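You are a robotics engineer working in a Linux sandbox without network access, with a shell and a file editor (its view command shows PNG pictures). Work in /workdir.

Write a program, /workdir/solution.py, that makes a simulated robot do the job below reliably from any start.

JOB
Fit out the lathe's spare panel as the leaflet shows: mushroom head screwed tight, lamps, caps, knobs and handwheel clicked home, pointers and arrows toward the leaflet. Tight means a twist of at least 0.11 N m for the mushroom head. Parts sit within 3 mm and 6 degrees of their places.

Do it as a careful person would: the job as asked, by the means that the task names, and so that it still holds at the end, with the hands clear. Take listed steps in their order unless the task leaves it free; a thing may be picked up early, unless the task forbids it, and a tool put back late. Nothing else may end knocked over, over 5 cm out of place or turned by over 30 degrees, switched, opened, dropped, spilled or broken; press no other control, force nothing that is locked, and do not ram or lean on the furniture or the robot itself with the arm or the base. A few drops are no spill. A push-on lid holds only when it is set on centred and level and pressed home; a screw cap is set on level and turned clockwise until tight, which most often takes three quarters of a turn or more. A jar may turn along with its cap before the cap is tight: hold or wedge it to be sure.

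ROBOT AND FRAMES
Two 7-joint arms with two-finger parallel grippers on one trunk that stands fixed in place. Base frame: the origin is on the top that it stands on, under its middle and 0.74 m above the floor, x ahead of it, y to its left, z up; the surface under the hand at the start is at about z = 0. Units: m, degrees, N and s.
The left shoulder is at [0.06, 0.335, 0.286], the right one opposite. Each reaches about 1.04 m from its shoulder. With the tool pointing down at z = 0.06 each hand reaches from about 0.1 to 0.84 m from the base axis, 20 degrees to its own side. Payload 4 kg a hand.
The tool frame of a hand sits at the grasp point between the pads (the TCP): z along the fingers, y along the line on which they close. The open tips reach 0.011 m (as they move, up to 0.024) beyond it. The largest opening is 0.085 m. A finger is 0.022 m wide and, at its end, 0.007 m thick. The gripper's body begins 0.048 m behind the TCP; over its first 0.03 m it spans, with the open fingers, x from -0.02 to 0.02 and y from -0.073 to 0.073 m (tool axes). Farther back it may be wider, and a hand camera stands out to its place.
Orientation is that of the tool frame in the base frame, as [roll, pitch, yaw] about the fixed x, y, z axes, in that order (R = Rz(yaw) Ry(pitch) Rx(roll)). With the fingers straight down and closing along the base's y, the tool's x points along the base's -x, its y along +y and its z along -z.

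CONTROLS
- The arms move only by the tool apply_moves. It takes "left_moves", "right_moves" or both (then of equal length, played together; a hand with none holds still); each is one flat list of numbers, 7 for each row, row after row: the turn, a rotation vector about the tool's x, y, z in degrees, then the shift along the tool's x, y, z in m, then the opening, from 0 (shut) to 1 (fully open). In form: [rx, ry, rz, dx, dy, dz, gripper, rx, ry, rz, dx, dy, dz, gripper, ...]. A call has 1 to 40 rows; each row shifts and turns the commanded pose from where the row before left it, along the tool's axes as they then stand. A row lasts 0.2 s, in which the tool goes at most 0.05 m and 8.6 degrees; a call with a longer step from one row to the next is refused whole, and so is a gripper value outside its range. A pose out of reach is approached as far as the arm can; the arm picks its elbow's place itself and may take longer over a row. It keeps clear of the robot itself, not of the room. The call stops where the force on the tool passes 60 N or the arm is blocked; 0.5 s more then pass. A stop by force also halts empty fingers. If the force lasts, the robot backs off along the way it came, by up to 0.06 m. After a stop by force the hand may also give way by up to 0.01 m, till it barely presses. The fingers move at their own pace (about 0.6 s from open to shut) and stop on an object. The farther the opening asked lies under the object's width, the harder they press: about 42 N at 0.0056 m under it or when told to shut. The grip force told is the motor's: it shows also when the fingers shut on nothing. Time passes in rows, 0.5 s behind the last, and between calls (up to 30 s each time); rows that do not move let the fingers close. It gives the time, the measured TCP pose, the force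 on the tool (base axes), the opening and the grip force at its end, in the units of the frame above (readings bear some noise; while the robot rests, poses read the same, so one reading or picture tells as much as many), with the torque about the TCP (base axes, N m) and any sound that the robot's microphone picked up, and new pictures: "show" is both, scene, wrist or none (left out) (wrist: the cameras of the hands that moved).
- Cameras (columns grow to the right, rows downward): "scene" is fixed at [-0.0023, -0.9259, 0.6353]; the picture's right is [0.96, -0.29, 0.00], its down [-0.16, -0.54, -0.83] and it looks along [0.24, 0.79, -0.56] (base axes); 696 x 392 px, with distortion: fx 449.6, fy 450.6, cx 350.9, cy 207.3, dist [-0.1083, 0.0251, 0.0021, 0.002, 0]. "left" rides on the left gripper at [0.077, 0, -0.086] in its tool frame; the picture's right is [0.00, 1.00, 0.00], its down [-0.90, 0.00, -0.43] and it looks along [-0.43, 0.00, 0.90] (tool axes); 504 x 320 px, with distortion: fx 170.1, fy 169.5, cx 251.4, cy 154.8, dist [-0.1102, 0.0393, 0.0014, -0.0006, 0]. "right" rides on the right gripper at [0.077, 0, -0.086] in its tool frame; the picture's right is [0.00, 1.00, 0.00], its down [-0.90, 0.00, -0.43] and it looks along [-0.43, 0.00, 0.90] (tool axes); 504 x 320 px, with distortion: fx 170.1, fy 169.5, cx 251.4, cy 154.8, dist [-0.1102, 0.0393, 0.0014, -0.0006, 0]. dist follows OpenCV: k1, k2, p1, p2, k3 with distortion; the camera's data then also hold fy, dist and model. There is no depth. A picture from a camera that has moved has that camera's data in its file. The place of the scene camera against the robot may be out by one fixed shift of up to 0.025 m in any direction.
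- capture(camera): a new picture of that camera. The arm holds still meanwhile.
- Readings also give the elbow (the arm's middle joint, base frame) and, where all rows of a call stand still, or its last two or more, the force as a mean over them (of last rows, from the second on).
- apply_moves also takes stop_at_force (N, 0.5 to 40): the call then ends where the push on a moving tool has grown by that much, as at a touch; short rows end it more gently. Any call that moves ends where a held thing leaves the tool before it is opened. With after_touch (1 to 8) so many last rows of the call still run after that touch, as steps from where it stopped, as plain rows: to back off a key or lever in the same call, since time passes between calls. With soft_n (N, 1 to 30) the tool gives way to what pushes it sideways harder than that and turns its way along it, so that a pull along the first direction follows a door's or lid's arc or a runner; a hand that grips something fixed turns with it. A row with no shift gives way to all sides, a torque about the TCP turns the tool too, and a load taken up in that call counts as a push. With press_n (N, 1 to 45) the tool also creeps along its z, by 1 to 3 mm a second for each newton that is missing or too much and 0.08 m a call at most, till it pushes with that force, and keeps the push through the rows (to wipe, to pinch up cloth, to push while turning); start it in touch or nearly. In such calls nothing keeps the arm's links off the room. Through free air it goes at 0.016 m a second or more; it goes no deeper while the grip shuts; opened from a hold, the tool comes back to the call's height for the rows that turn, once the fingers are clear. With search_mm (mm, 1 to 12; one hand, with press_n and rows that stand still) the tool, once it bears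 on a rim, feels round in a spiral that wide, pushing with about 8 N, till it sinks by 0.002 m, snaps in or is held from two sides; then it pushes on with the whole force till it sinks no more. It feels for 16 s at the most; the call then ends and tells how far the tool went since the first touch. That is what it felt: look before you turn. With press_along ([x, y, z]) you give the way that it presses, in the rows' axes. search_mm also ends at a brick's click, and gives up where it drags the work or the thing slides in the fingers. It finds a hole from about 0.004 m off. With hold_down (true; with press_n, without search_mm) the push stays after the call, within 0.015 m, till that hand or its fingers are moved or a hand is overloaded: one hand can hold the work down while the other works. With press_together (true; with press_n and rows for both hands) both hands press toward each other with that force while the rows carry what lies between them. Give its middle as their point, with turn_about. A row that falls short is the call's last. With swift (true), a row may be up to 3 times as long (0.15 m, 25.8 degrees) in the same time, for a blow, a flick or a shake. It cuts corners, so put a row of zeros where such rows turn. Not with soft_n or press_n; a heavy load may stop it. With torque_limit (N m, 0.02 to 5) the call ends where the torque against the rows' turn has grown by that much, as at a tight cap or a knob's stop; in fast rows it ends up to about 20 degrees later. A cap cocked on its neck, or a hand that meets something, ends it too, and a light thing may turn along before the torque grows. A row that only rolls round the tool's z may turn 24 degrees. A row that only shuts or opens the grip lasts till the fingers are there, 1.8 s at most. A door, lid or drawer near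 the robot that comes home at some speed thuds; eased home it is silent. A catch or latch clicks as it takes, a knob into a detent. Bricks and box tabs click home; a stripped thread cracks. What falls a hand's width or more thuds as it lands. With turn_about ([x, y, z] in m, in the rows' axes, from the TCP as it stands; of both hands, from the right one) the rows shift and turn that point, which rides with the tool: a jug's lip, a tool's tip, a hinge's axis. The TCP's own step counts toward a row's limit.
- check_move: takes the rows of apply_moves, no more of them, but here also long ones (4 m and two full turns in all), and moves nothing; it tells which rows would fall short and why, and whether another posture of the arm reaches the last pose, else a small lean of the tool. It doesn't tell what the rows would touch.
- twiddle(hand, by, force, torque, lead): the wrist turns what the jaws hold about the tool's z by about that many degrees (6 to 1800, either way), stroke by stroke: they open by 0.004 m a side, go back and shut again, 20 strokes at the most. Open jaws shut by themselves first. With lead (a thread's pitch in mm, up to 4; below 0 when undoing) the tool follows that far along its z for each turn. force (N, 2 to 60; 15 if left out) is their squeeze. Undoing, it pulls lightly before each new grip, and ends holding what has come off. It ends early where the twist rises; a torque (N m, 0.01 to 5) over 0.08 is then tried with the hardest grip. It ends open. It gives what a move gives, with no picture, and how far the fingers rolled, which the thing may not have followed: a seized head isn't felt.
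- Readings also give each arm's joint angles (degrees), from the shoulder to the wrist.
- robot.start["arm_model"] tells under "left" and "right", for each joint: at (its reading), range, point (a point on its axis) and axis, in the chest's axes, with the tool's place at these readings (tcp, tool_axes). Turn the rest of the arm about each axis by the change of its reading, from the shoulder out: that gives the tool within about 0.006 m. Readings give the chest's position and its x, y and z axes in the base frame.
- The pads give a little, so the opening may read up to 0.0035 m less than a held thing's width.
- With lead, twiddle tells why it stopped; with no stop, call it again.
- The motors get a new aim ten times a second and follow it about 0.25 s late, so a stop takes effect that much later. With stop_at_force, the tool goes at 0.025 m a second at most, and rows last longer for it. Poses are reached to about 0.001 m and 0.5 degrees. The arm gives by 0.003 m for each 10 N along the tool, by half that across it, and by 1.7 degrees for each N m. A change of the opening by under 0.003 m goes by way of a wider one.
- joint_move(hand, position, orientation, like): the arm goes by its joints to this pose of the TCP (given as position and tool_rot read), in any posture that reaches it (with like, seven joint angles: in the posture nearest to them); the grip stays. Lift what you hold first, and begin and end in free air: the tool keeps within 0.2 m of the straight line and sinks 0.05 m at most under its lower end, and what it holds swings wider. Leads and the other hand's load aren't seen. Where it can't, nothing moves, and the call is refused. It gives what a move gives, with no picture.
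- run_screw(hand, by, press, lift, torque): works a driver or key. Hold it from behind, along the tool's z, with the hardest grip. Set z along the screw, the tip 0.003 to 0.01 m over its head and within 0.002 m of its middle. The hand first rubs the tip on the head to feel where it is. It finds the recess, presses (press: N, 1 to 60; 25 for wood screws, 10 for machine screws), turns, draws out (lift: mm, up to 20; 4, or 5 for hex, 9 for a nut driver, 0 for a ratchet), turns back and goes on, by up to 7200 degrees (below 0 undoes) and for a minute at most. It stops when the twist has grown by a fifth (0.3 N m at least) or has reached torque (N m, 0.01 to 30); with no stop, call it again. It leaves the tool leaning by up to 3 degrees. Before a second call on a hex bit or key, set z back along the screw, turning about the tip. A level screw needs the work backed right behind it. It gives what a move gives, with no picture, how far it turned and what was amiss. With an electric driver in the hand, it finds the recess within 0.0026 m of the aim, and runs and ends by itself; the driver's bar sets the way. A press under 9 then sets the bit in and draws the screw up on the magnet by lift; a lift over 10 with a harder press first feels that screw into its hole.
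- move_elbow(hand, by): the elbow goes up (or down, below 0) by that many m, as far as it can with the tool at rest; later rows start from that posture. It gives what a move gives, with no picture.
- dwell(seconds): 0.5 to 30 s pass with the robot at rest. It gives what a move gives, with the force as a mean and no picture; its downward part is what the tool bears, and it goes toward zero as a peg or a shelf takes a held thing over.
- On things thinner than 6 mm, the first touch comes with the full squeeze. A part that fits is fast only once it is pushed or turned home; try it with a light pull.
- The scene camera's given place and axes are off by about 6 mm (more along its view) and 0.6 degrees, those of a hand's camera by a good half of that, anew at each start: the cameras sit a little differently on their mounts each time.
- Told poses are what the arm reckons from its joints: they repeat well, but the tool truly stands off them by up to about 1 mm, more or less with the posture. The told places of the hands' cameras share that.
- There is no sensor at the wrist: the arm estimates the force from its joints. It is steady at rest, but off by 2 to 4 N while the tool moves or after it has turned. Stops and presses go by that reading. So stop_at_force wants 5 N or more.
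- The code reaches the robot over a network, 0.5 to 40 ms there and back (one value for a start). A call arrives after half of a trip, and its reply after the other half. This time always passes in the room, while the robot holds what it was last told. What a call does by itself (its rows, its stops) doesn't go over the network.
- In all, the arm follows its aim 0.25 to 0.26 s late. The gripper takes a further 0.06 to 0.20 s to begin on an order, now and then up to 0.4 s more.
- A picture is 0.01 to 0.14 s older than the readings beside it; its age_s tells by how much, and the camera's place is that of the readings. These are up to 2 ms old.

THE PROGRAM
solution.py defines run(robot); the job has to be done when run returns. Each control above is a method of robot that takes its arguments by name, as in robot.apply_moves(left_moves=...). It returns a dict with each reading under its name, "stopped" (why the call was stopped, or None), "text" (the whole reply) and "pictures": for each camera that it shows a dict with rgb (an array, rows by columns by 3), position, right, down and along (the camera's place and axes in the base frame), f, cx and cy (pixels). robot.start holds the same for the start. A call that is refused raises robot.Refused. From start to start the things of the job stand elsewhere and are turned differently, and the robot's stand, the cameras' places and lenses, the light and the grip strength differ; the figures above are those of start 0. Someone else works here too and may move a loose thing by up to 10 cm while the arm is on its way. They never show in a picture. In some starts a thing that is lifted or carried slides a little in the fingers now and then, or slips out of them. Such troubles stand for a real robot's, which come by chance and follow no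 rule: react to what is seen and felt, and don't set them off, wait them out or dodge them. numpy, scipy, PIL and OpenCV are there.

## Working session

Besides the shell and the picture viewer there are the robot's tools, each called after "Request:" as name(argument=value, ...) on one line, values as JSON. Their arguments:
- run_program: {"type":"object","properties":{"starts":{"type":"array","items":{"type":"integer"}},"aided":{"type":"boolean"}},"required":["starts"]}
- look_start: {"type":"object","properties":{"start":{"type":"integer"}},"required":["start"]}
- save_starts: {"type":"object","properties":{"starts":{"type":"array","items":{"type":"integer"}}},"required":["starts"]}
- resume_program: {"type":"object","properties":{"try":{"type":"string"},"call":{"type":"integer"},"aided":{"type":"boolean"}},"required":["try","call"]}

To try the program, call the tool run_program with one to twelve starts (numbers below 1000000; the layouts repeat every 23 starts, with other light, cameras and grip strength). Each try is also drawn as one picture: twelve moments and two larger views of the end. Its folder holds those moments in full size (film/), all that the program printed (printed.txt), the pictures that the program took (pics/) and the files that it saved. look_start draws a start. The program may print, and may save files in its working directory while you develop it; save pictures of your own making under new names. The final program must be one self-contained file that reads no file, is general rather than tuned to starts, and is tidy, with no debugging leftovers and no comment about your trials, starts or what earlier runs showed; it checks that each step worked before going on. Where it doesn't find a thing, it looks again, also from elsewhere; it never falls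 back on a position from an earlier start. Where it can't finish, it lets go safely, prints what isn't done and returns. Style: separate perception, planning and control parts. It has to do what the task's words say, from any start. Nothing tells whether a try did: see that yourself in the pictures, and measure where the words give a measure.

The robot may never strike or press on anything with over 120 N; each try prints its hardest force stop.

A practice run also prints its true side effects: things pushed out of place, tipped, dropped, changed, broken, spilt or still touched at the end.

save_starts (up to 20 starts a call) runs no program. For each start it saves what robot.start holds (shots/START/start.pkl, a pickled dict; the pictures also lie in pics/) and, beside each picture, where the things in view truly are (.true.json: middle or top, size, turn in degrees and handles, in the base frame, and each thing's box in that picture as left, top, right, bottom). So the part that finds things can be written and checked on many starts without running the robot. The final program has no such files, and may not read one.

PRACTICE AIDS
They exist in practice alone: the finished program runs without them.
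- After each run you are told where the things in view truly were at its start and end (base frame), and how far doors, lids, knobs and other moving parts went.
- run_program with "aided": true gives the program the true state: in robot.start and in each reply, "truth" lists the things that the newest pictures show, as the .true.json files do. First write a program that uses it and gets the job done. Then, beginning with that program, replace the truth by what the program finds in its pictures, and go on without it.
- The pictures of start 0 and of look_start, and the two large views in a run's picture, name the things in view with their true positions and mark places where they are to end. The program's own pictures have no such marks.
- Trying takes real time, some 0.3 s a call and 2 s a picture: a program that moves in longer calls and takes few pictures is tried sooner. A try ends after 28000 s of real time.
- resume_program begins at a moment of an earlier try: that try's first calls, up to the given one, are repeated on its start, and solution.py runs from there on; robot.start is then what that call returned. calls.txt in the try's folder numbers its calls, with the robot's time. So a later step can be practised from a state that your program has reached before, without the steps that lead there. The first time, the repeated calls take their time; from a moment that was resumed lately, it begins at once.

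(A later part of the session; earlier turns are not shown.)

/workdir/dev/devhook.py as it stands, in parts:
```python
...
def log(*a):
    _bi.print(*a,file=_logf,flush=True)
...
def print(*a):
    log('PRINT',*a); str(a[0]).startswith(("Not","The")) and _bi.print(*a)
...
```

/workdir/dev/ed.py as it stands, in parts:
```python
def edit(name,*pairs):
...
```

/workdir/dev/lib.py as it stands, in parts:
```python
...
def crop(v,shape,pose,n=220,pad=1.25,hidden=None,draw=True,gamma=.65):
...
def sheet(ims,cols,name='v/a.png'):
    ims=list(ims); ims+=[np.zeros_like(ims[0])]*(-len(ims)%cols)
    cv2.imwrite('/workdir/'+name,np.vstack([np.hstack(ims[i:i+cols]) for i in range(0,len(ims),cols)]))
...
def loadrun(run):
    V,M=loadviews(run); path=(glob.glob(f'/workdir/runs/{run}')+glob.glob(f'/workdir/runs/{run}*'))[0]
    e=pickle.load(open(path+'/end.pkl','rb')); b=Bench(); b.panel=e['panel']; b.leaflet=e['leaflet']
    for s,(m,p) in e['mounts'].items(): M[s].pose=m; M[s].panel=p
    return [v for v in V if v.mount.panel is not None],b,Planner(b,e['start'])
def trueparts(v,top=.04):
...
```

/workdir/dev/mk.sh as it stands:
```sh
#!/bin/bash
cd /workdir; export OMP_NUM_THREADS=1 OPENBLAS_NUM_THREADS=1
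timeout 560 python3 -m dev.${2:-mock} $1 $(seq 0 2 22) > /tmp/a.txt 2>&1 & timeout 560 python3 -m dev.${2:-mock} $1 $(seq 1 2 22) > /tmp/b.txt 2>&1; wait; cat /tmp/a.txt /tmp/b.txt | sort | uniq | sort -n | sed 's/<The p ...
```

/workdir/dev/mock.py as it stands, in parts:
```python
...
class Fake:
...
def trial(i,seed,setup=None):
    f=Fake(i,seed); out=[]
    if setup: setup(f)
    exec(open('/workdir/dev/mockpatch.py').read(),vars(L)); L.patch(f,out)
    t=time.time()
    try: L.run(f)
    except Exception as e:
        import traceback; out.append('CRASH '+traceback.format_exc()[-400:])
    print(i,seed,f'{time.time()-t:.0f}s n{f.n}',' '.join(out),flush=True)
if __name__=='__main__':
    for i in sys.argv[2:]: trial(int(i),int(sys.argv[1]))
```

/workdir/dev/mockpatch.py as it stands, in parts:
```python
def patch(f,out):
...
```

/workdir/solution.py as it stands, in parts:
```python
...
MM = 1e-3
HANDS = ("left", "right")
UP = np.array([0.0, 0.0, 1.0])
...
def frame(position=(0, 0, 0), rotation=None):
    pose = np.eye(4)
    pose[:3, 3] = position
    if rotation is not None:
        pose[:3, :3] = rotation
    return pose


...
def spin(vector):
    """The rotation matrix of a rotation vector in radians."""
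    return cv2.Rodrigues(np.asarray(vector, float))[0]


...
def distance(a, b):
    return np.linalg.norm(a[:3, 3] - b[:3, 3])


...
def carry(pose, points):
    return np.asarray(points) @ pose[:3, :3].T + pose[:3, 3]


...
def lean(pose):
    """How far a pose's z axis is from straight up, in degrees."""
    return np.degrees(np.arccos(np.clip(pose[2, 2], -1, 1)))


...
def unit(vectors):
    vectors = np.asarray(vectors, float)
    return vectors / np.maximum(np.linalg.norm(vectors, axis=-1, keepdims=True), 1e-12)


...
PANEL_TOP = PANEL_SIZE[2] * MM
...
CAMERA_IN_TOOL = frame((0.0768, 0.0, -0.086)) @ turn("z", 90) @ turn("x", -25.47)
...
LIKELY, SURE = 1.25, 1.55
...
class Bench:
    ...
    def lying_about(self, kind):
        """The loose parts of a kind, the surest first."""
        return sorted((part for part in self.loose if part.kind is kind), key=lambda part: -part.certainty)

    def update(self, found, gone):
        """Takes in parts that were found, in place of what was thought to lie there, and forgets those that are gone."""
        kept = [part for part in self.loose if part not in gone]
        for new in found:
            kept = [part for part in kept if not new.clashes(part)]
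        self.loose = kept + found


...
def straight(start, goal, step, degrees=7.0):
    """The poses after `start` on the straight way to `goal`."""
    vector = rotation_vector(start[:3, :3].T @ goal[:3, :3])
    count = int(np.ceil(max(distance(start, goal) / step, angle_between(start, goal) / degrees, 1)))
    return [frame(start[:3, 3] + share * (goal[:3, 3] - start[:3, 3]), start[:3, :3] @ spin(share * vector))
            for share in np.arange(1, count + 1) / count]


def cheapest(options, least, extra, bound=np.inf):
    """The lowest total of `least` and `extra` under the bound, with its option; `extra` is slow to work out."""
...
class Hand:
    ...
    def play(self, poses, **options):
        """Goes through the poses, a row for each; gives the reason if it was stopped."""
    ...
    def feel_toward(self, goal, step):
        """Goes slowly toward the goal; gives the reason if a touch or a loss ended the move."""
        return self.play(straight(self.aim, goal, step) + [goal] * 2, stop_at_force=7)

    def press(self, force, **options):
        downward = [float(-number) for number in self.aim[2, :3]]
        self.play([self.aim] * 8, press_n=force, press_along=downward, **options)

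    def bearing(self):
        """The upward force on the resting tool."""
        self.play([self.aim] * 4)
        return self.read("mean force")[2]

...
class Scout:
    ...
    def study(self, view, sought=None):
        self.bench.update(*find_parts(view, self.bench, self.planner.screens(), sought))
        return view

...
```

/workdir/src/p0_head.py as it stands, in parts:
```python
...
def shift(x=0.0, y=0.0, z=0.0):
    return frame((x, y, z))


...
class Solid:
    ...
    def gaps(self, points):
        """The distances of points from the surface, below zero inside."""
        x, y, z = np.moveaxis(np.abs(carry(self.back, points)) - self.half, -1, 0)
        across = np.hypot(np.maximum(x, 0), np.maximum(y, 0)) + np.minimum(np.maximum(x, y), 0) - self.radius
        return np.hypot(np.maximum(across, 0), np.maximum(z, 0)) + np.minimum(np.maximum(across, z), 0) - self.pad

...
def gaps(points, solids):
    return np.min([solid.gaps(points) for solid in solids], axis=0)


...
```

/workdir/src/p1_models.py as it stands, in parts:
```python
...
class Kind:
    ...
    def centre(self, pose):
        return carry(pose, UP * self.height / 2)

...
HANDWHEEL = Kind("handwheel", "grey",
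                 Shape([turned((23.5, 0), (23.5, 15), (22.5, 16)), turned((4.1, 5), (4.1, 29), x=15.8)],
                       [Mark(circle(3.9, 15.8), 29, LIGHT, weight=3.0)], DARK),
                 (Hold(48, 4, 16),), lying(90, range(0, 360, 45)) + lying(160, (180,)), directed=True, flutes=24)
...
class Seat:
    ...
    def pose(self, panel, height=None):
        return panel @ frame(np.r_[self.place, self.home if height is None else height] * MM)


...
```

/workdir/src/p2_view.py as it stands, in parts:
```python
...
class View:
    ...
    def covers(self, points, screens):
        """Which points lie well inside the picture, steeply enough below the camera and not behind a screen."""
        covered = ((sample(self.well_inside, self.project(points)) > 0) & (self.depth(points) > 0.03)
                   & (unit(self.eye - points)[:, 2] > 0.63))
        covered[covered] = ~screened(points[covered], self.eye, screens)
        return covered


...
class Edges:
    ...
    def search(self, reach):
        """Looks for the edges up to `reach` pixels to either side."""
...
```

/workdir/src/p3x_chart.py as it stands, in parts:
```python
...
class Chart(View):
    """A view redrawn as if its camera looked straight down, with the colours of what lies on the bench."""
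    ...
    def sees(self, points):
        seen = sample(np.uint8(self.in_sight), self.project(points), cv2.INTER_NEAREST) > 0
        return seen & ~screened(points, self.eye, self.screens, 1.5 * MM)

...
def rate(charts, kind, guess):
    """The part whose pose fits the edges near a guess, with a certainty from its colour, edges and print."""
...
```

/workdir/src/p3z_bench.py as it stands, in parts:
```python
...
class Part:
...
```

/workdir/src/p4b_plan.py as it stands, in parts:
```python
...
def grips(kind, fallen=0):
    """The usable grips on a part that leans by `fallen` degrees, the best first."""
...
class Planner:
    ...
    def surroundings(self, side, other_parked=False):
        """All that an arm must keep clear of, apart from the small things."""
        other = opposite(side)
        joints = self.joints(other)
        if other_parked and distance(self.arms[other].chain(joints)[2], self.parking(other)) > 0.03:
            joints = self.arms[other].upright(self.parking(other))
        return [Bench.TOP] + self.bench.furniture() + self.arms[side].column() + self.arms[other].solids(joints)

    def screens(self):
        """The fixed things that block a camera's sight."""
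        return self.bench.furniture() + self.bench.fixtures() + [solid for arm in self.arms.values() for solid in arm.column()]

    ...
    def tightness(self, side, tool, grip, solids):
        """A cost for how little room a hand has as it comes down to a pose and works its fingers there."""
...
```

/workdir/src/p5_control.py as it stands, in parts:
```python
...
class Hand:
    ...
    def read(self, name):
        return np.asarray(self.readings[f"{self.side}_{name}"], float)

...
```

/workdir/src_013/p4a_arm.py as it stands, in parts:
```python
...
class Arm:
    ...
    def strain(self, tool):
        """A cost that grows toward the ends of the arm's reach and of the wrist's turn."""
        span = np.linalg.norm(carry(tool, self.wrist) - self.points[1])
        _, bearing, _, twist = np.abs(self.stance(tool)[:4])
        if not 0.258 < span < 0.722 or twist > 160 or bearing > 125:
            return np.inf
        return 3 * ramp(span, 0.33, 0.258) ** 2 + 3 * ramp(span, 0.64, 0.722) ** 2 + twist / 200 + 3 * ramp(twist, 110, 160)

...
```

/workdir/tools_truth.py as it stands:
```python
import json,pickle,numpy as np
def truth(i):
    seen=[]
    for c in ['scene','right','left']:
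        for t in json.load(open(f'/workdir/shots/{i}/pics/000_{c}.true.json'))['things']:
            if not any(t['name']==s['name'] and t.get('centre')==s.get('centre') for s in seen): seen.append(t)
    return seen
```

```bash
cd /workdir && python3 - <<'EOF'
import re,glob,numpy as np
F=[];G=[]
for f in glob.glob('runs/01[3-6]_*/log.txt'):
    L=open(f).read().split('\n')
    for i,l in enumerate(L):
        if 'stop_at_force' in l:
            fz=eval(re.search(r'F (\[[^]]*\])',l)[1])
            (F if 'changed by as much' in l else G).append(fz[2])
            if 'changed by as much' in l and fz[2]<2: print(f[5:17],l[:6],fz,'snap' in l,end=' | ')
print(); print(len(F),np.percentile(F,[0,5,10,25,50,75,100]).round(1),len(G),np.percentile(G,[0,5,10,25,50,75,90,100]).round(1))
EOF
grep -n "find_parts\|=====" runs/016_start110/log.txt | sed -n '1,56p' | sed "s/find_parts ([0-9.]*s) //; s/ h[-0-9]* l0//g; s/gone \[\]//; s/  */ /g; s/'//g" | grep -v '^[0-9]*: \[\] *$' | cut -c1-250 | tail -22
```

```text
015_start55/ #118 2 [0.5, -0.2, 1.0] False | 015_start55/ #208 4 [0.5, 1.7, 0.4] False | 015_start55/ #294 7 [0.6, -0.2, -4.4] False | 015_start55/ #402 9 [0.6, -0.2, 1.1] False | 015_start55/ #516 1 [0.0, 0.2, -1.7] False | 015_start55/ #693 1 [-0.4, -0.4, 0.6] False | 015_start55/ #699 1 [-0.4, -0.1, 0.1] False | 015_start55/ #705 1 [-0.4, -1.0, 0.7] False | 015_start55/ #739 1 [-0.3, -0.3, 0.4] False | 015_start55/ #745 1 [-0.4, -0.7, 0.9] False | 015_start55/ #751 1 [0.4, -0.8, 0.5] False | 015_start55/ #785 1 [-0.5, -0.4, 1.2] False | 015_start55/ #791 1 [-0.2, -0.6, 0.8] False | 015_start55/ #797 1 [-0.1, 0.1, 0.6] False | 015_start55/ #831 1 [-0.9, -0.3, 0.8] False | 015_start55/ #837 1 [0.8, -0.4, 0.8] False | 015_start55/ #845 1 [0.5, -1.0, 1.1] False | 015_start55/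 #879 1 [0.6, -0.8, 0.5] False | 015_start55/ #885 1 [-0.4, -0.4, 0.7] False | 015_start55/ #891 2 [0.0, 0.0, 1.0] False | 015_start55/ #925 2 [-0.1, -0.2, 0.8] False | 015_start55/ #931 2 [-0.8, -0.4, 0.1] False | 015_start55/ #937 2 [0.0, 0.5, 0.8] False | 015_start55/ #971 2 [-0.4, -0.5, 0.5] False | 015_start55/ #977 2 [-0.1, 0.6, 0.5] False | 015_start55/ #983 2 [0.1, 0.4, 0.5] False | 015_start55/ #1081  [0.1, -0.8, 0.5] False | 015_start55/ #1106  [0.8, -0.3, 1.9] False | 015_start55/ #1127  [2.3, 1.8, 1.7] False | 015_start55/ #1153  [-0.8, -0.1, -1.5] False | 016_start101 #98 19 [-1.8, -1.9, -1.1] False | 016_start101 #118 2 [-0.1, 0.4, 1.1] False | 016_start101 #210 5 [-0.3, 0.0, -2.3] False | 016_start101 #356 8 [0.6, 0.3, 0.9] False | 016_start101 #377 8 [-2.3, 1.3, 0.3] False | 016_start101 #408 9 [-1.8, 1.6, 0.5] False | 016_start101 #430 9 [0.2, 0.0, -1.5] True | 016_start101 #451 1 [-0.4, 1.2, -0.1] False | 016_start109 #110 2 [-2.2, -1.0, 0.9] False | 016_start109 #134 2 [0.2, -0.7, -0.2] False | 016_start109 #184 4 [1.6, 0.8, -4.2] False | 016_start109 #205 5 [0.2, 1.9, -4.3] False | 016_start109 #249 5 [-0.5, 0.4, 1.1] False | 016_start109 #275 6 [-0.5, -0.6, 0.3] False | 016_start109 #336 7 [0.4, 0.9, -2.1] True | 016_start109 #361 8 [-0.7, 0.2, -2.8] True | 016_start109 #385 8 [-0.6, -0.9, -0.4] True | 016_start105 #78 16 [-0.5, -1.0, 1.6] False | 016_start105 #143 2 [-0.3, -0.2, -0.5] False | 016_start105 #210 4 [-1.0, -1.9, -3.4] False | 016_start105 #231 5 [-1.5, 2.7, 1.5] False | 016_start105 #257 5 [-0.3, -1.2, 1.2] False | 016_start105 #334 7 [-0.8, 0.8, -0.3] False | 016_start105 #360 8 [-0.3, 0.8, -0.4] False | 016_start105 #389 8 [1.1, -0.1, 1.9] True | 016_start105 #419 9 [-0.2, -0.8, -2.5] True | 016_start100 #132 2 [1.7, -0.6, -0.1] False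 | 016_start100 #152 3 [-0.4, 0.0, 0.1] False | 016_start100 #212 5 [1.4, 1.1, -3.8] False | 016_start100 #294 6 [1.1, 0.9, -5.7] False | 016_start100 #341 7 [-0.8, 0.2, 0.1] False | 016_start100 #366 8 [0.1, 1.2, -0.8] False | 016_start100 #392 8 [1.3, 0.2, 0.1] False | 016_start100 #413 9 [0.6, -0.2, -1.7] False | 016_start100 #441 9 [0.5, 0.3, -0.7] True | 016_start100 #487 1 [0.4, 0.1, -0.7] True | 013_start31/ #147 2 [-1.7, 1.2, 0.0] False | 013_start31/ #190 4 [0.5, 0.7, -3.3] False | 013_start31/ #208 4 [0.0, 1.7, -3.6] False | 013_start31/ #249 5 [-0.6, -0.4, 1.1] False | 013_start31/ #270 6 [-1.2, 2.5, 0.7] False | 013_start31/ #293 6 [1.8, 3.2, 0.7] False | 013_start31/ #312 7 [-1.6, 2.2, 0.4] False | 013_start31/ #335 7 [-1.7, 0.0, -0.7] False | 013_start31/ #357 7 [0.0, 0.4, -0.9] True | 013_start26/ #157 3 [-0.9, 1.9, -1.6] False | 013_start26/ #176 3 [1.2, 1.0, 1.2] False | 013_start26/ #232 5 [0.2, 0.8, -1.0] False | 013_start26/ #304 6 [-0.6, -0.4, 1.3] False | 013_start26/ #328 7 [-0.9, 0.5, -1.7] False | 013_start26/ #351 8 [1.2, 1.7, -2.1] True | 013_start26/ #405 9 [1.4, -0.1, -2.0] True | 013_start28/ #110 2 [1.2, -0.5, 1.5] False | 013_start28/ #127 2 [-1.4, -0.1, -0.6] False | 013_start28/ #144 2 [0.7, 0.3, 1.4] False | 013_start28/ #187 4 [-1.6, 2.6, 0.3] False | 013_start28/ #206 4 [0.9, -0.2, 0.5] False | 013_start28/ #325 7 [2.1, -1.1, 0.9] True | 013_start28/ #367 8 [-2.3, 0.0, 0.3] True | 016_start106 #163 3 [0.8, -0.5, 1.7] False | 016_start106 #211 5 [-2.2, -1.2, -0.1] False | 016_start106 #241 5 [0.3, -0.4, -6.8] False | 016_start106 #266 6 [-1.4, -1.9, -1.3] False | 016_start106 #292 6 [-1.3, 0.5, -0.6] False | 016_start106 #368 8 [0.9, -0.3, -0.6] False | 016_start106 #390 8 [-1.2, 1.7, -0.4] True | 016_start106 #419 9 [2.9, 0.9, 1.7] True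 | 015_start61/ #78 16 [-1.5, 0.0, 1.6] False | 015_start61/ #187 3 [0.1, -0.4, 0.4] False | 015_start61/ #273 6 [-0.8, -0.3, -0.2] False | 015_start61/ #343 8 [0.2, -1.1, -2.4] False | 015_start61/ #573 1 [-0.1, 1.1, -2.1] True | 015_start61/ #657 1 [-0.7, 0.7, 0.4] False | 015_start61/ #743 1 [-0.4, 0.5, 0.4] False | 015_start61/ #800 1 [0.2, -0.4, 0.8] False | 015_start61/ #839 1 [-0.3, -1.3, -1.5] True | 015_start61/ #931 2 [0.6, 0.5, -2.9] True | 015_start47/ #138 2 [-0.6, 0.2, -0.7] False | 015_start47/ #227 4 [0.0, 0.2, 0.8] False | 015_start47/ #304 7 [0.8, 0.8, -3.0] False | 015_start47/ #483 1 [-0.2, 1.8, -5.3] False | 015_start47/ #732 1 [0.4, 0.9, -0.4] False | 015_start47/ #817 1 [0.7, -1.2, 1.7] False | 015_start47/ #897 2 [1.0, 0.1, 1.3] False | 015_start47/ #1089  [-0.9, -1.1, 1.3] False | 015_start47/ #1179  [-0.5, 1.3, -3.6] True | 015_start47/ #1233  [-2.4, -2.0, -0.8] True | 016_start102 #148 3 [1.0, 0.4, -0.1] False | 016_start102 #194 4 [-1.1, -0.4, -1.6] False | 016_start102 #220 5 [-0.2, 0.9, -0.1] True | 016_start102 #241 5 [-1.1, -0.7, 0.5] False | 016_start102 #262 6 [1.1, 0.0, 1.6] False | 016_start102 #287 6 [-1.2, 1.2, 0.9] False | 016_start102 #310 6 [-0.5, 1.5, 1.2] False | 016_start102 #331 7 [-0.6, -1.3, 1.6] True | 016_start102 #352 7 [0.0, -0.5, 1.6] True | 016_start102 #376 8 [1.6, 0.5, -0.2] True | 013_start34/ #89 17 [-1.4, 1.1, -0.1] False | 013_start34/ #153 3 [-0.6, 0.6, -3.6] False | 013_start34/ #171 4 [1.4, 1.5, -1.3] False | 013_start34/ #190 4 [2.4, 0.8, 1.9] False | 013_start34/ #253 5 [-0.7, 0.2, -0.3] False | 013_start34/ #271 6 [-3.3, 1.3, 1.2] False | 013_start34/ #293 6 [-0.6, 1.0, -2.2] False | 013_start34/ #318 7 [-3.5, 1.8, -0.1] True | 016_start108 #345 7 [0.4, -2.2, 0.5] False | 016_start108 #367 7 [0.8, 0.8, 1.7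] False | 016_start108 #414 8 [-1.5, 0.9, 1.0] False | 016_start108 #458 9 [-1.5, -0.1, 1.2] False | 016_start108 #479 9 [-0.1, 1.6, 1.6] False | 016_start108 #505 1 [0.1, 1.4, -2.3] True | 016_start104 #169 3 [-0.9, -0.4, -0.7] False | 016_start104 #215 5 [1.6, -2.1, 0.2] False | 016_start104 #241 5 [-0.6, -0.3, 0.6] False | 016_start104 #272 6 [-1.2, -1.8, -0.6] False | 016_start104 #318 7 [-2.1, 0.4, 1.5] False | 016_start104 #368 8 [-1.4, 2.0, 0.5] True | 016_start104 #393 8 [-0.4, 0.6, 0.6] False | 016_start104 #415 9 [1.2, -1.5, -2.5] True | 013_start39/ #129 2 [-1.0, 1.2, -0.9] False | 013_start39/ #184 4 [0.1, -0.3, -0.1] False | 013_start39/ #253 5 [0.0, 1.0, 0.3] False | 013_start39/ #290 6 [0.5, 0.0, -1.6] False | 013_start39/ #309 6 [0.2, -0.3, -1.7] True | 016_start111 #112 2 [0.4, -0.1, 1.1] False | 016_start111 #149 3 [-1.9, -0.3, -2.0] False | 016_start111 #175 4 [0.8, 1.1, -3.0] False | 016_start111 #226 5 [1.3, -0.9, -4.8] True | 016_start111 #247 5 [0.0, -1.3, 1.3] False | 016_start111 #270 5 [-0.1, -0.5, 1.4] False | 016_start111 #340 7 [0.0, 0.6, 1.7] False | 016_start111 #361 7 [2.3, 0.0, 1.2] True | 016_start111 #386 8 [-0.1, -1.0, -3.2] True | 016_start111 #407 8 [-0.4, 1.0, -1.3] True | 016_start110 #333 7 [1.3, -1.3, -0.2] False | 016_start110 #357 7 [-0.7, -0.3, 1.1] False | 016_start110 #406 9 [-0.1, -0.7, -0.6] False | 016_start110 #428 1 [0.2, 0.4, -6.7] True | 016_start110 #449 1 [-1.5, -0.5, -1.8] False | 016_start110 #471 1 [-1.8, -1.8, -4.5] True | 016_start110 #492 1 [-0.3, 0.5, 0.1] False | 016_start110 #519 1 [0.0, -0.1, -2.2] True | 016_start110 #544 1 [-2.0, -0.9, 0.2] True | 016_start110 #565 1 [0.6, 1.2, 0.0] True | 016_start110 #589 1 [-0.6, 0.1, -1.8] True | 013_start37/ #169 3 [0.0, -0.9, -0.5] False | 013_start37/ #212 5 [-0.2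, 0.5, -0.6] False | 013_start37/ #238 5 [1.2, -0.9, -3.9] False | 013_start37/ #260 6 [0.9, -1.1, 0.7] False | 013_start37/ #283 6 [0.5, 1.8, 0.7] False | 013_start37/ #306 7 [-0.1, -0.6, -1.1] False | 013_start37/ #329 7 [-0.1, 0.9, 1.8] False | 013_start37/ #351 8 [0.0, -2.0, -0.6] False | 013_start37/ #370 8 [3.5, 2.1, -1.1] True | 013_start43/ #159 3 [-0.8, 1.1, -0.6] False | 013_start43/ #176 3 [0.7, 1.0, 1.0] False | 013_start43/ #219 5 [0.3, 1.0, -2.2] False | 013_start43/ #258 5 [0.6, 0.0, 0.4] False | 013_start43/ #318 6 [-1.8, -0.4, 1.8] False | 013_start43/ #364 7 [0.8, -0.8, 0.9] False | 013_start43/ #388 8 [-0.3, 1.4, 1.2] True | 013_start35/ #142 3 [-1.5, -1.1, -0.1] False | 013_start35/ #201 5 [0.7, 1.3, 0.6] False | 013_start35/ #270 6 [0.2, 0.8, 1.0] False | 013_start35/ #292 7 [-0.4, 0.3, 1.5] False | 013_start35/ #338 8 [1.4, -0.3, -1.1] True | 013_start35/ #360 8 [-1.3, -0.8, -0.3] False | 013_start35/ #382 8 [1.4, -1.2, -2.9] True | 016_start103 #132 2 [0.5, 0.3, 1.0] False | 016_start103 #182 4 [0.8, 1.2, -5.3] False | 016_start103 #203 4 [0.6, 1.1, -4.0] False | 016_start103 #224 5 [0.5, -1.5, 1.4] False | 016_start103 #270 6 [1.1, 0.6, 1.3] False | 016_start103 #291 6 [-1.1, 0.9, 1.1] False | 016_start103 #317 6 [0.3, 0.1, 0.7] False | 016_start103 #370 8 [1.2, -0.7, 0.6] True | 016_start107 #117 2 [-1.6, -0.4, 0.8] False | 016_start107 #141 3 [0.2, -1.5, 1.8] False | 016_start107 #187 4 [-0.2, 0.4, -2.9] False | 016_start107 #208 5 [1.1, -0.1, 0.0] False | 016_start107 #229 5 [-1.0, -0.7, 0.7] False | 016_start107 #256 5 [0.0, -0.4, 1.0] False | 016_start107 #307 6 [-2.3, -1.0, 1.4] False | 016_start107 #328 7 [-0.4, 2.0, 0.7] False | 016_start107 #350 7 [-0.6, 1.5, 1.1] True | 016_start107 #380 8 [0.4, -1.4, -0.6] True | 015_start57/ #194 3 [0.8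, 1.1, 0.7] False | 015_start57/ #279 6 [0.7, 1.5, -2.9] False | 
272 [-6.8 -3.6 -2.5 -0.6  0.6  1.6  8.1] 449 [-3.4 -1.3 -0.9 -0.4  0.3  1.3  3.1  6.2]
29: [green button cap [ 62. 191. 14.] c2.09 d0.28, lamp rack [130. 289. 8.] c2.04 d0.35, reset key cap [ 160. -239. 8.] c2.04 d0.35] 
32: [reset key cap [ 160. -239. 8.] c2.31 d0.30] 
35: [lamp rack [129. 291. 8.] c2.28 d0.27, red button cap [279. 364. 14.] c2.11 d0.29, mushroom head [-13. 182. 14.] c1.67 d0.33, stop collar [305. 231. 5.] c1.36 d0.25, pilot lamp [232. 210. 11.] c2.08 d0.23] 
38: [jog key cap [ 244. -389. 8.] c2.26 d0.27, handwheel [ 161. -349. 14.] c2.20 d0.30, feed knob [323. -91. 13.] c1.97 d0.32] 
44: [mushroom head [-12. 182. 14.] c2.11 d0.28, green button cap [ 62. 191. 14.] c2.06 d0.25] 
47: [stop collar [305. 231. 5.] c2.04 d0.24, mode knob [318. 52. 13.] c1.81 d0.32] 
96: [mushroom head [-11. 182. 14.] c2.02 d0.25] 
114: [red button cap [278. 364. 14.] c1.99 d0.27] 
126: [mode knob [317. 54. 13.] c1.75 d0.24] 
146: [pilot lamp [422. 287. 11.] c2.11 d0.23] 
149: [reset key cap [ 160. -237. 8.] c2.50 d0.25] 
155: [red button cap [276. 363. 14.] c2.01 d0.25] 
175: plan (0.3s) ===== stop collar [305. 231. 0. 0. 0. 0.] (right, 56, 0, 0, 7, 0.0, seat)
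180: [lamp rack [130. 290. 8.] c1.95 d0.20, pilot lamp [233. 210. 11.] c1.86 d0.17] 
188: [stop collar [305. 231. 5.] c2.01 d0.18] gone [mode knob]
189: plan (0.1s) ===== stop collar [305. 231. 0. 0. 0. -0.] (right, 56, 0, 0, 7, 0.0, seat)
210: [mode knob [318. 52. 13.] c1.46 d0.24] 
216: [feed knob [323. -91. 13.] c2.33 d0.24, mode knob [318. 52. 13.] c1.90 d0.29] 
287: [scale ring [ 472. -286. 5.] c1.90 d0.25] 
288: plan (1.7s) ===== scale ring [ 472. -286. 0. 0. 0. 0.] (right, 58, 0, 0, 7, 0.0, seat)
295: [scale ring [ 474. -289. 5.] c1.53 d0.18] 
296: plan (0.2s) ===== scale ring [ 474. -289. 0. 0. 0. -0.] (right, 58, 0, 0, 7, 0.0, seat)
```

```bash
cd /workdir && cat > dev/t30.py <<'EOF'
from dev.lib import *
run,name=sys.argv[1:3]; lo,hi=map(int,sys.argv[3:5])
V,b,pl=loadrun(run); ims=[]; sc=pl.screens()
for v in V:
    if not lo<=v.index<=hi: continue
    for p in trueparts(v):
        if name in p.kind.name and np.linalg.norm(p.centre-v.eye)<.4 and v.sees(p.centre[None])[0] and (len(sys.argv)<6 or abs(p.centre[0]-float(sys.argv[5]))<.01):
            ch=Chart(v,b,sc); r=rate([ch],p.kind,p.pose)
            print(v.index,'d %.2f'%np.linalg.norm(p.centre-v.eye),'cov',v.covers(p.centre[None],sc)[0],'c %.2f'%r.certainty,np.ravel(ch.patch(p.kind,r.pose)),end=' | ')
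            a=crop(ch,p.kind.shape,p.pose,n=200,pad=2.5); ch.rgb=np.dstack([ch.colours[p.kind.colour]*255*ch.clear]*2+[~ch.clear*90.]).astype(np.float32)
            ims.append(np.vstack([a,crop(ch,p.kind.shape,p.pose,n=200,pad=2.5,draw=False)]))
sheet(ims[:14],7)
EOF
python3 -m dev.t30 016_start110 ring 0 56
```

```text
7 d 0.26 cov True c -0.30 [0. 0.] | 10 d 0.36 cov False c -0.70 [0. 0.] | 11 d 0.39 cov False c -0.70 [0. 0.] | 22 d 0.28 cov False c -0.30 [0. 0.] | 25 d 0.29 cov True c -0.37 [0. 0.] | 30 d 0.25 cov True c 0.56 [0.97 0.28] | 41 d 0.29 cov True c -0.37 [0. 0.] | 46 d 0.24 cov True c 0.53 [0.97 0.27] | 53 d 0.25 cov True c 1.90 [0.91 0.96] | 54 d 0.18 cov True c 1.53 [0.91 0.64] | 55 d 0.13 cov True c 1.82 [0.89 0.95] | 
```

View /workdir/v/a.png

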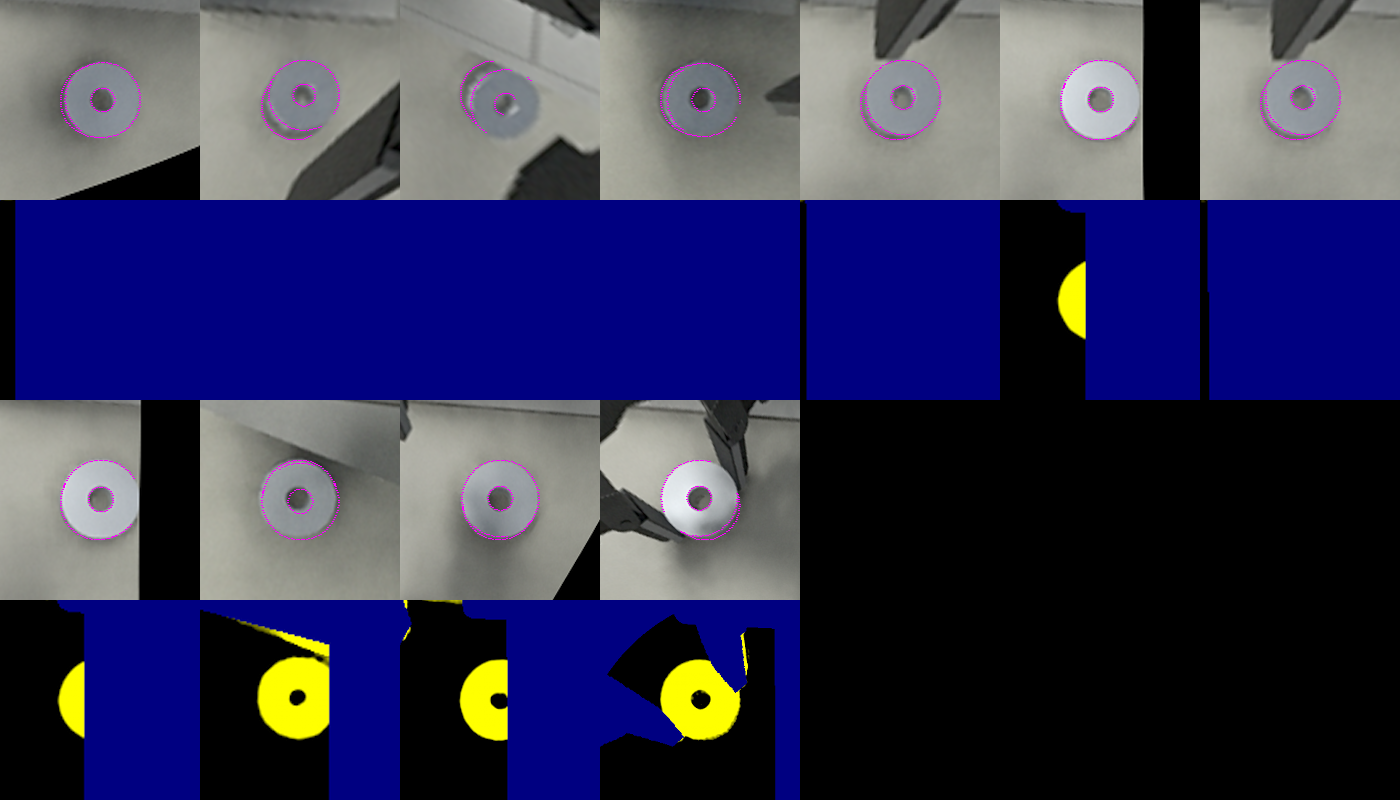

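```bash
cd /workdir && python3 - <<'EOF'
from dev.ed import edit
edit('p3z',('(-2, 0.445, -1), (2, 1, 2)','(-2, 0.445, -PANEL_TOP), (2, 1, 2)'))
edit('p4b',('''            side, tool = option
            eye = (tool @ CAMERA_IN_TOOL)[:3, 3]
''','''            side, tool = option
            eye = carry(tool, CAMERA_IN_TOOL[:3, 3])
'''),
('''+ 30 * np.linalg.norm(eye - part.centre)
''','''+ 30 * np.linalg.norm(eye - part.centre)
                    + (180 - lean(tool)) / 10
'''),
('''        return cheapest(itertools.product(HANDS, poses), least, extra)[1]
''','''        options = [(side, tool) for side, arm in self.arms.items() for pose in poses
                   for tool in (pose, arm.leaning_out(pose, CAMERA_IN_TOOL[:3, 3], 28))]
        return cheapest(options, least, extra)[1]
'''))
edit('p4a',('    def at_level(self','''    def leaning_out(self, tool, pivot, degrees):
        """The tool swung about one of its points so that the fingers point away from the arm's base."""
        point = carry(tool, pivot)
        swing = spin(unit(np.cross(point - self.base, UP)) * np.radians(degrees))
        return frame(point, swing) @ frame(-point) @ tool

    def at_level(self'''))
edit('p5',('    def feel_toward(self','    def press(','''    def feel_toward(self, goal, step, slack=np.inf):
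        """Goes slowly toward the goal till a touch; gives whether it came within `slack`.

        The force reading can deceive, so a touch farther off is tried a second time.
        """
        for _ in range(2):
            self.play(straight(self.aim, goal, step) + [goal] * 2, stop_at_force=7)
            if distance(self.tool, goal) < slack:
                return True
        return False

'''),
('    def bearing(self','    def set_fingers',''))
edit('p6',('if hand.feel_toward(goal, 0.004) and distance(hand.tool, goal) > 2 * MM:','if not hand.feel_toward(goal, 0.004, slack=2.5 * MM):'),
('-0.001), 0.0015)','-0.001), 0.0015, slack=4 * MM)'),
('''        self.bench.update([part] if part else [], [suspect])
''','''        if len(views) < 2 and suspect.certainty > SURE:
            return suspect
        self.bench.update([part] if part else [], [suspect])
'''),
('''        self.scout.mislaid[kind] = left_at[:3, 3]
        self.scout.study(view, kind)
        beside = any(part.level for part in self.bench.lying_about(kind))
        if seat and handling.aloft and not beside and''','''        self.scout.mislaid[kind], known = left_at[:3, 3], self.bench.lying_about(kind)
        self.scout.study(view, kind)
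        turned_up = any(part.certainty > SURE and not any(map(part.clashes, known)) for part in self.bench.lying_about(kind))
        if seat and handling.aloft and not turned_up and'''),
('''        self.mislaid = {}          # for each kind that was moved or lost: where it was last seen
''','''        self.mislaid = {}          # for each kind that was moved or lost: where it was last seen
        self.dismissed = []        # what the present search has looked at in vain
'''))
EOF
dev/mk.sh 1; cat src/p*.py dev/devhook.py > solution.py
```

```text
0 1 24s n225 R Rt-10 R R L L Lt-10 L Lt-10a4 R R Rt-10 
1 1 51s n236 Ra-4 R L Rt-30a-4 Rt-30a-4 L L L L L L Lt-20 
3 1 29s n231 R R L R R R R R La4 Rt-20 Rt10 L 
5 1 31s n253 L R Rt10 R L L Rt-20a4 L R Rt-30 L L 
7 1 32s n230 R Rt-10 L L L R R Lt-10 Rt-10 L Rt-20ph Rt-20 
9 1 29s n233 L R Rt10 Lt-10 Lt-10 R R L L Lt-10h L Lt-10 
11 1 41s n235 L R L Rt-20a-4 Rt10 R R L Lt-20 L R La4 
13 1 44s n256 R L Rt-10 R L L R Rt-10 Rt-10 Rt-10 Lt-20h Rt-10 
15 1 25s n226 L L R Rt-10 R Rt-10a4 R R R L L R 
17 1 31s n252 Rt10 L R Rt20a4 R L R Lt10 L R L Lt10 
19 1 43s n237 Rt-10 Rt-10 R R R Lt-10 L Rt-42a-4 Lt-10 Rt-30 R Rt-10 
21 1 34s n255 R Rt-20a-4 R R R R R L Lt-10a7STAGE L R R Rt-10 
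```

```bash
cd /workdir && sed -n 1,22p dev/mock.py | cut -c1-240; cat > dev/live.py <<'EOF'
import sys,time,re
import dev.mock as M
src=open('/workdir/dev/mock.py').read().replace("f=Fake(i,seed); out=[]","f=Fake(i,seed); out=Live()").split("if __name__")[0]
t0=time.time()
class Live(list):
    def append(s,x): print(f'{time.time()-t0:.0f}s',x,end=' ',flush=True)
exec(src); trial(int(sys.argv[2]),int(sys.argv[1]))
EOF
OMP_NUM_THREADS=1 WHY=1 timeout 200 python3 -m dev.live 1 2 2>&1 | cut -c1-420 | head -14
```

```text
from dev.lib import *
import dev.lib as L
from tools_truth import truth
NAMES={s.kind.name:s.kind for s in SEATS}
PANELS={0:(.295,-.2),1:(.295,0),2:(.245,-.15),3:(.295,0),4:(.295,-.1),5:(.295,0),6:(.295,-.1),7:(.295,-.2),8:(.295,0),9:(.295,0),10:(.295,-.1),11:(.295,0),12:(.295,0),13:(.295,-.2),14:(.245,-.15),15:(.295,0),16:(.547,.0),17:(.295,0),18:(.19
class Fake:
    class Refused(Exception): pass
    def __init__(s,i,seed):
        s.start=pickle.load(open(f'shots/{i}/start.pkl','rb')); s.r=dict(s.start); b=s.b=Bench(); s.pl=Planner(b,s.r)
        P=lambda t:frame([*t['centre'][:2],0])@turn('z',t['yaw']); T=truth(i); rng=np.random.default_rng(seed)
        b.panel=frame((*PANELS[i],.045))@turn('z',180 if i==16 else -90); b.leaflet=P([t for t in T if t['name']=='leaflet'][0])
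        b.loose=[Part(RACK,b.panel@shift(-.2905,-.064,-.045))]
        for seat in SEATS:
            t=next((t for t in T if t['name'] in seat.kind.name),None)
            if t: T.remove(t)
            p=p0=P(t) if t else b.panel@shift(-.2,-.1,-.045)
            while seed or not t:
                p=shift(*rng.uniform(-.06,.06,2))@p0@turn('z',rng.uniform(0,360))
                if gaps(p[:3,3]+[0,0,.01],s.pl.screens()+b.things())>seat.kind.radius+.008: break
            b.loose.append(Part(seat.kind,p if seat.kind.directed else frame(p[:3,3])))
        s.cmd={h:Hand(None,h,s.r).tool for h in HANDS}; s.held=None; s.n=0; s.rows=0
    def put(s,h,q):
4s L 8s Rt-20a-4 9s R 10s R 11s R 14s L 16s L 18s La-4 20s Rt-30 21s R 63s Lt42a4h 114s <Setback: no hand can get at the handwheel> 162s <Setback: no hand can get at the handwheel> 
```

```bash
cd /workdir && cat > dev/t31.py <<'EOF'
from dev.mock import *
import dev.lib as L
for seed in (0,1):
    f=Fake(2,seed); print(seed,[(p.kind.name[:6],*(p.centre[:2]*1e3).round().astype(int).tolist()) for p in f.b.loose if p.centre[1]<-.15])
f=Fake(2,0); b=f.b; b.loose=[]; pl=f.pl
for x in np.arange(.18,-.07,-.04):
    row=''
    for y in np.arange(0.0,-.62,-.04):
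        p=Part(HANDWHEEL,shift(x,y))
        if gaps(p.centre,pl.screens())<.03: row+='   ##'; continue
        c=''
        for side in HANDS:
            sol=pl.surroundings(side,True)
            g=next((g for g in grips(HANDWHEEL) if g.play==7 and g.tips[0]==0 and any(pl.arms[side].strain(t:=p.pose@g.tool(a))<np.inf and pl.tightness(side,t,g,sol)<np.inf for a in range(0,360,10))),None)
            c+='.' if g is None else str(abs(g.tilt)//10)
        row+='   '+c
    print('%5.2f'%x,row,flush=True)
EOF
OMP_NUM_THREADS=1 timeout 500 python3 -m dev.t31
```

```text
0 [('scale ', 286, -434), ('reset ', 95, -472), ('mode k', 275, -612), ('feed k', 19, -251), ('handwh', -11, -443)]
1 [('scale ', 340, -457), ('green ', 31, -188), ('red bu', 361, -196), ('reset ', 40, -469), ('mode k', 222, -595), ('feed k', 20, -250), ('handwh', -53, -405)]
 0.18    ##   ##   ##   ##   ##   ##   ##   ##   ##   13   13   22   32   41   40   .0
 0.14    ##   ##   ##   ##   ##   ##   ##   ##   ##   .4   33   33   32   41   .1   .0
 0.10    11   11   01   01   02   13   24   ##   ##   ##   .4   .3   42   42   .1   .0
 0.06    ##   ##   13   01   02   13   24   ##   ##   ##   ##   .3   .2   .2   .1   .0
 0.02    ##   ##   1.   01   03   13   13   ##   ##   ##   .4   .3   .2   .1   .1   .0
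-0.02    ##   ##   14   11   02   02   1.   ..   ..   ..   ..   .3   .2   .1   .1   .0
-0.06    ##   ##   23   11   12   1.   1.   1.   ..   ..   ..   ..   ..   .1   .0   .0
```

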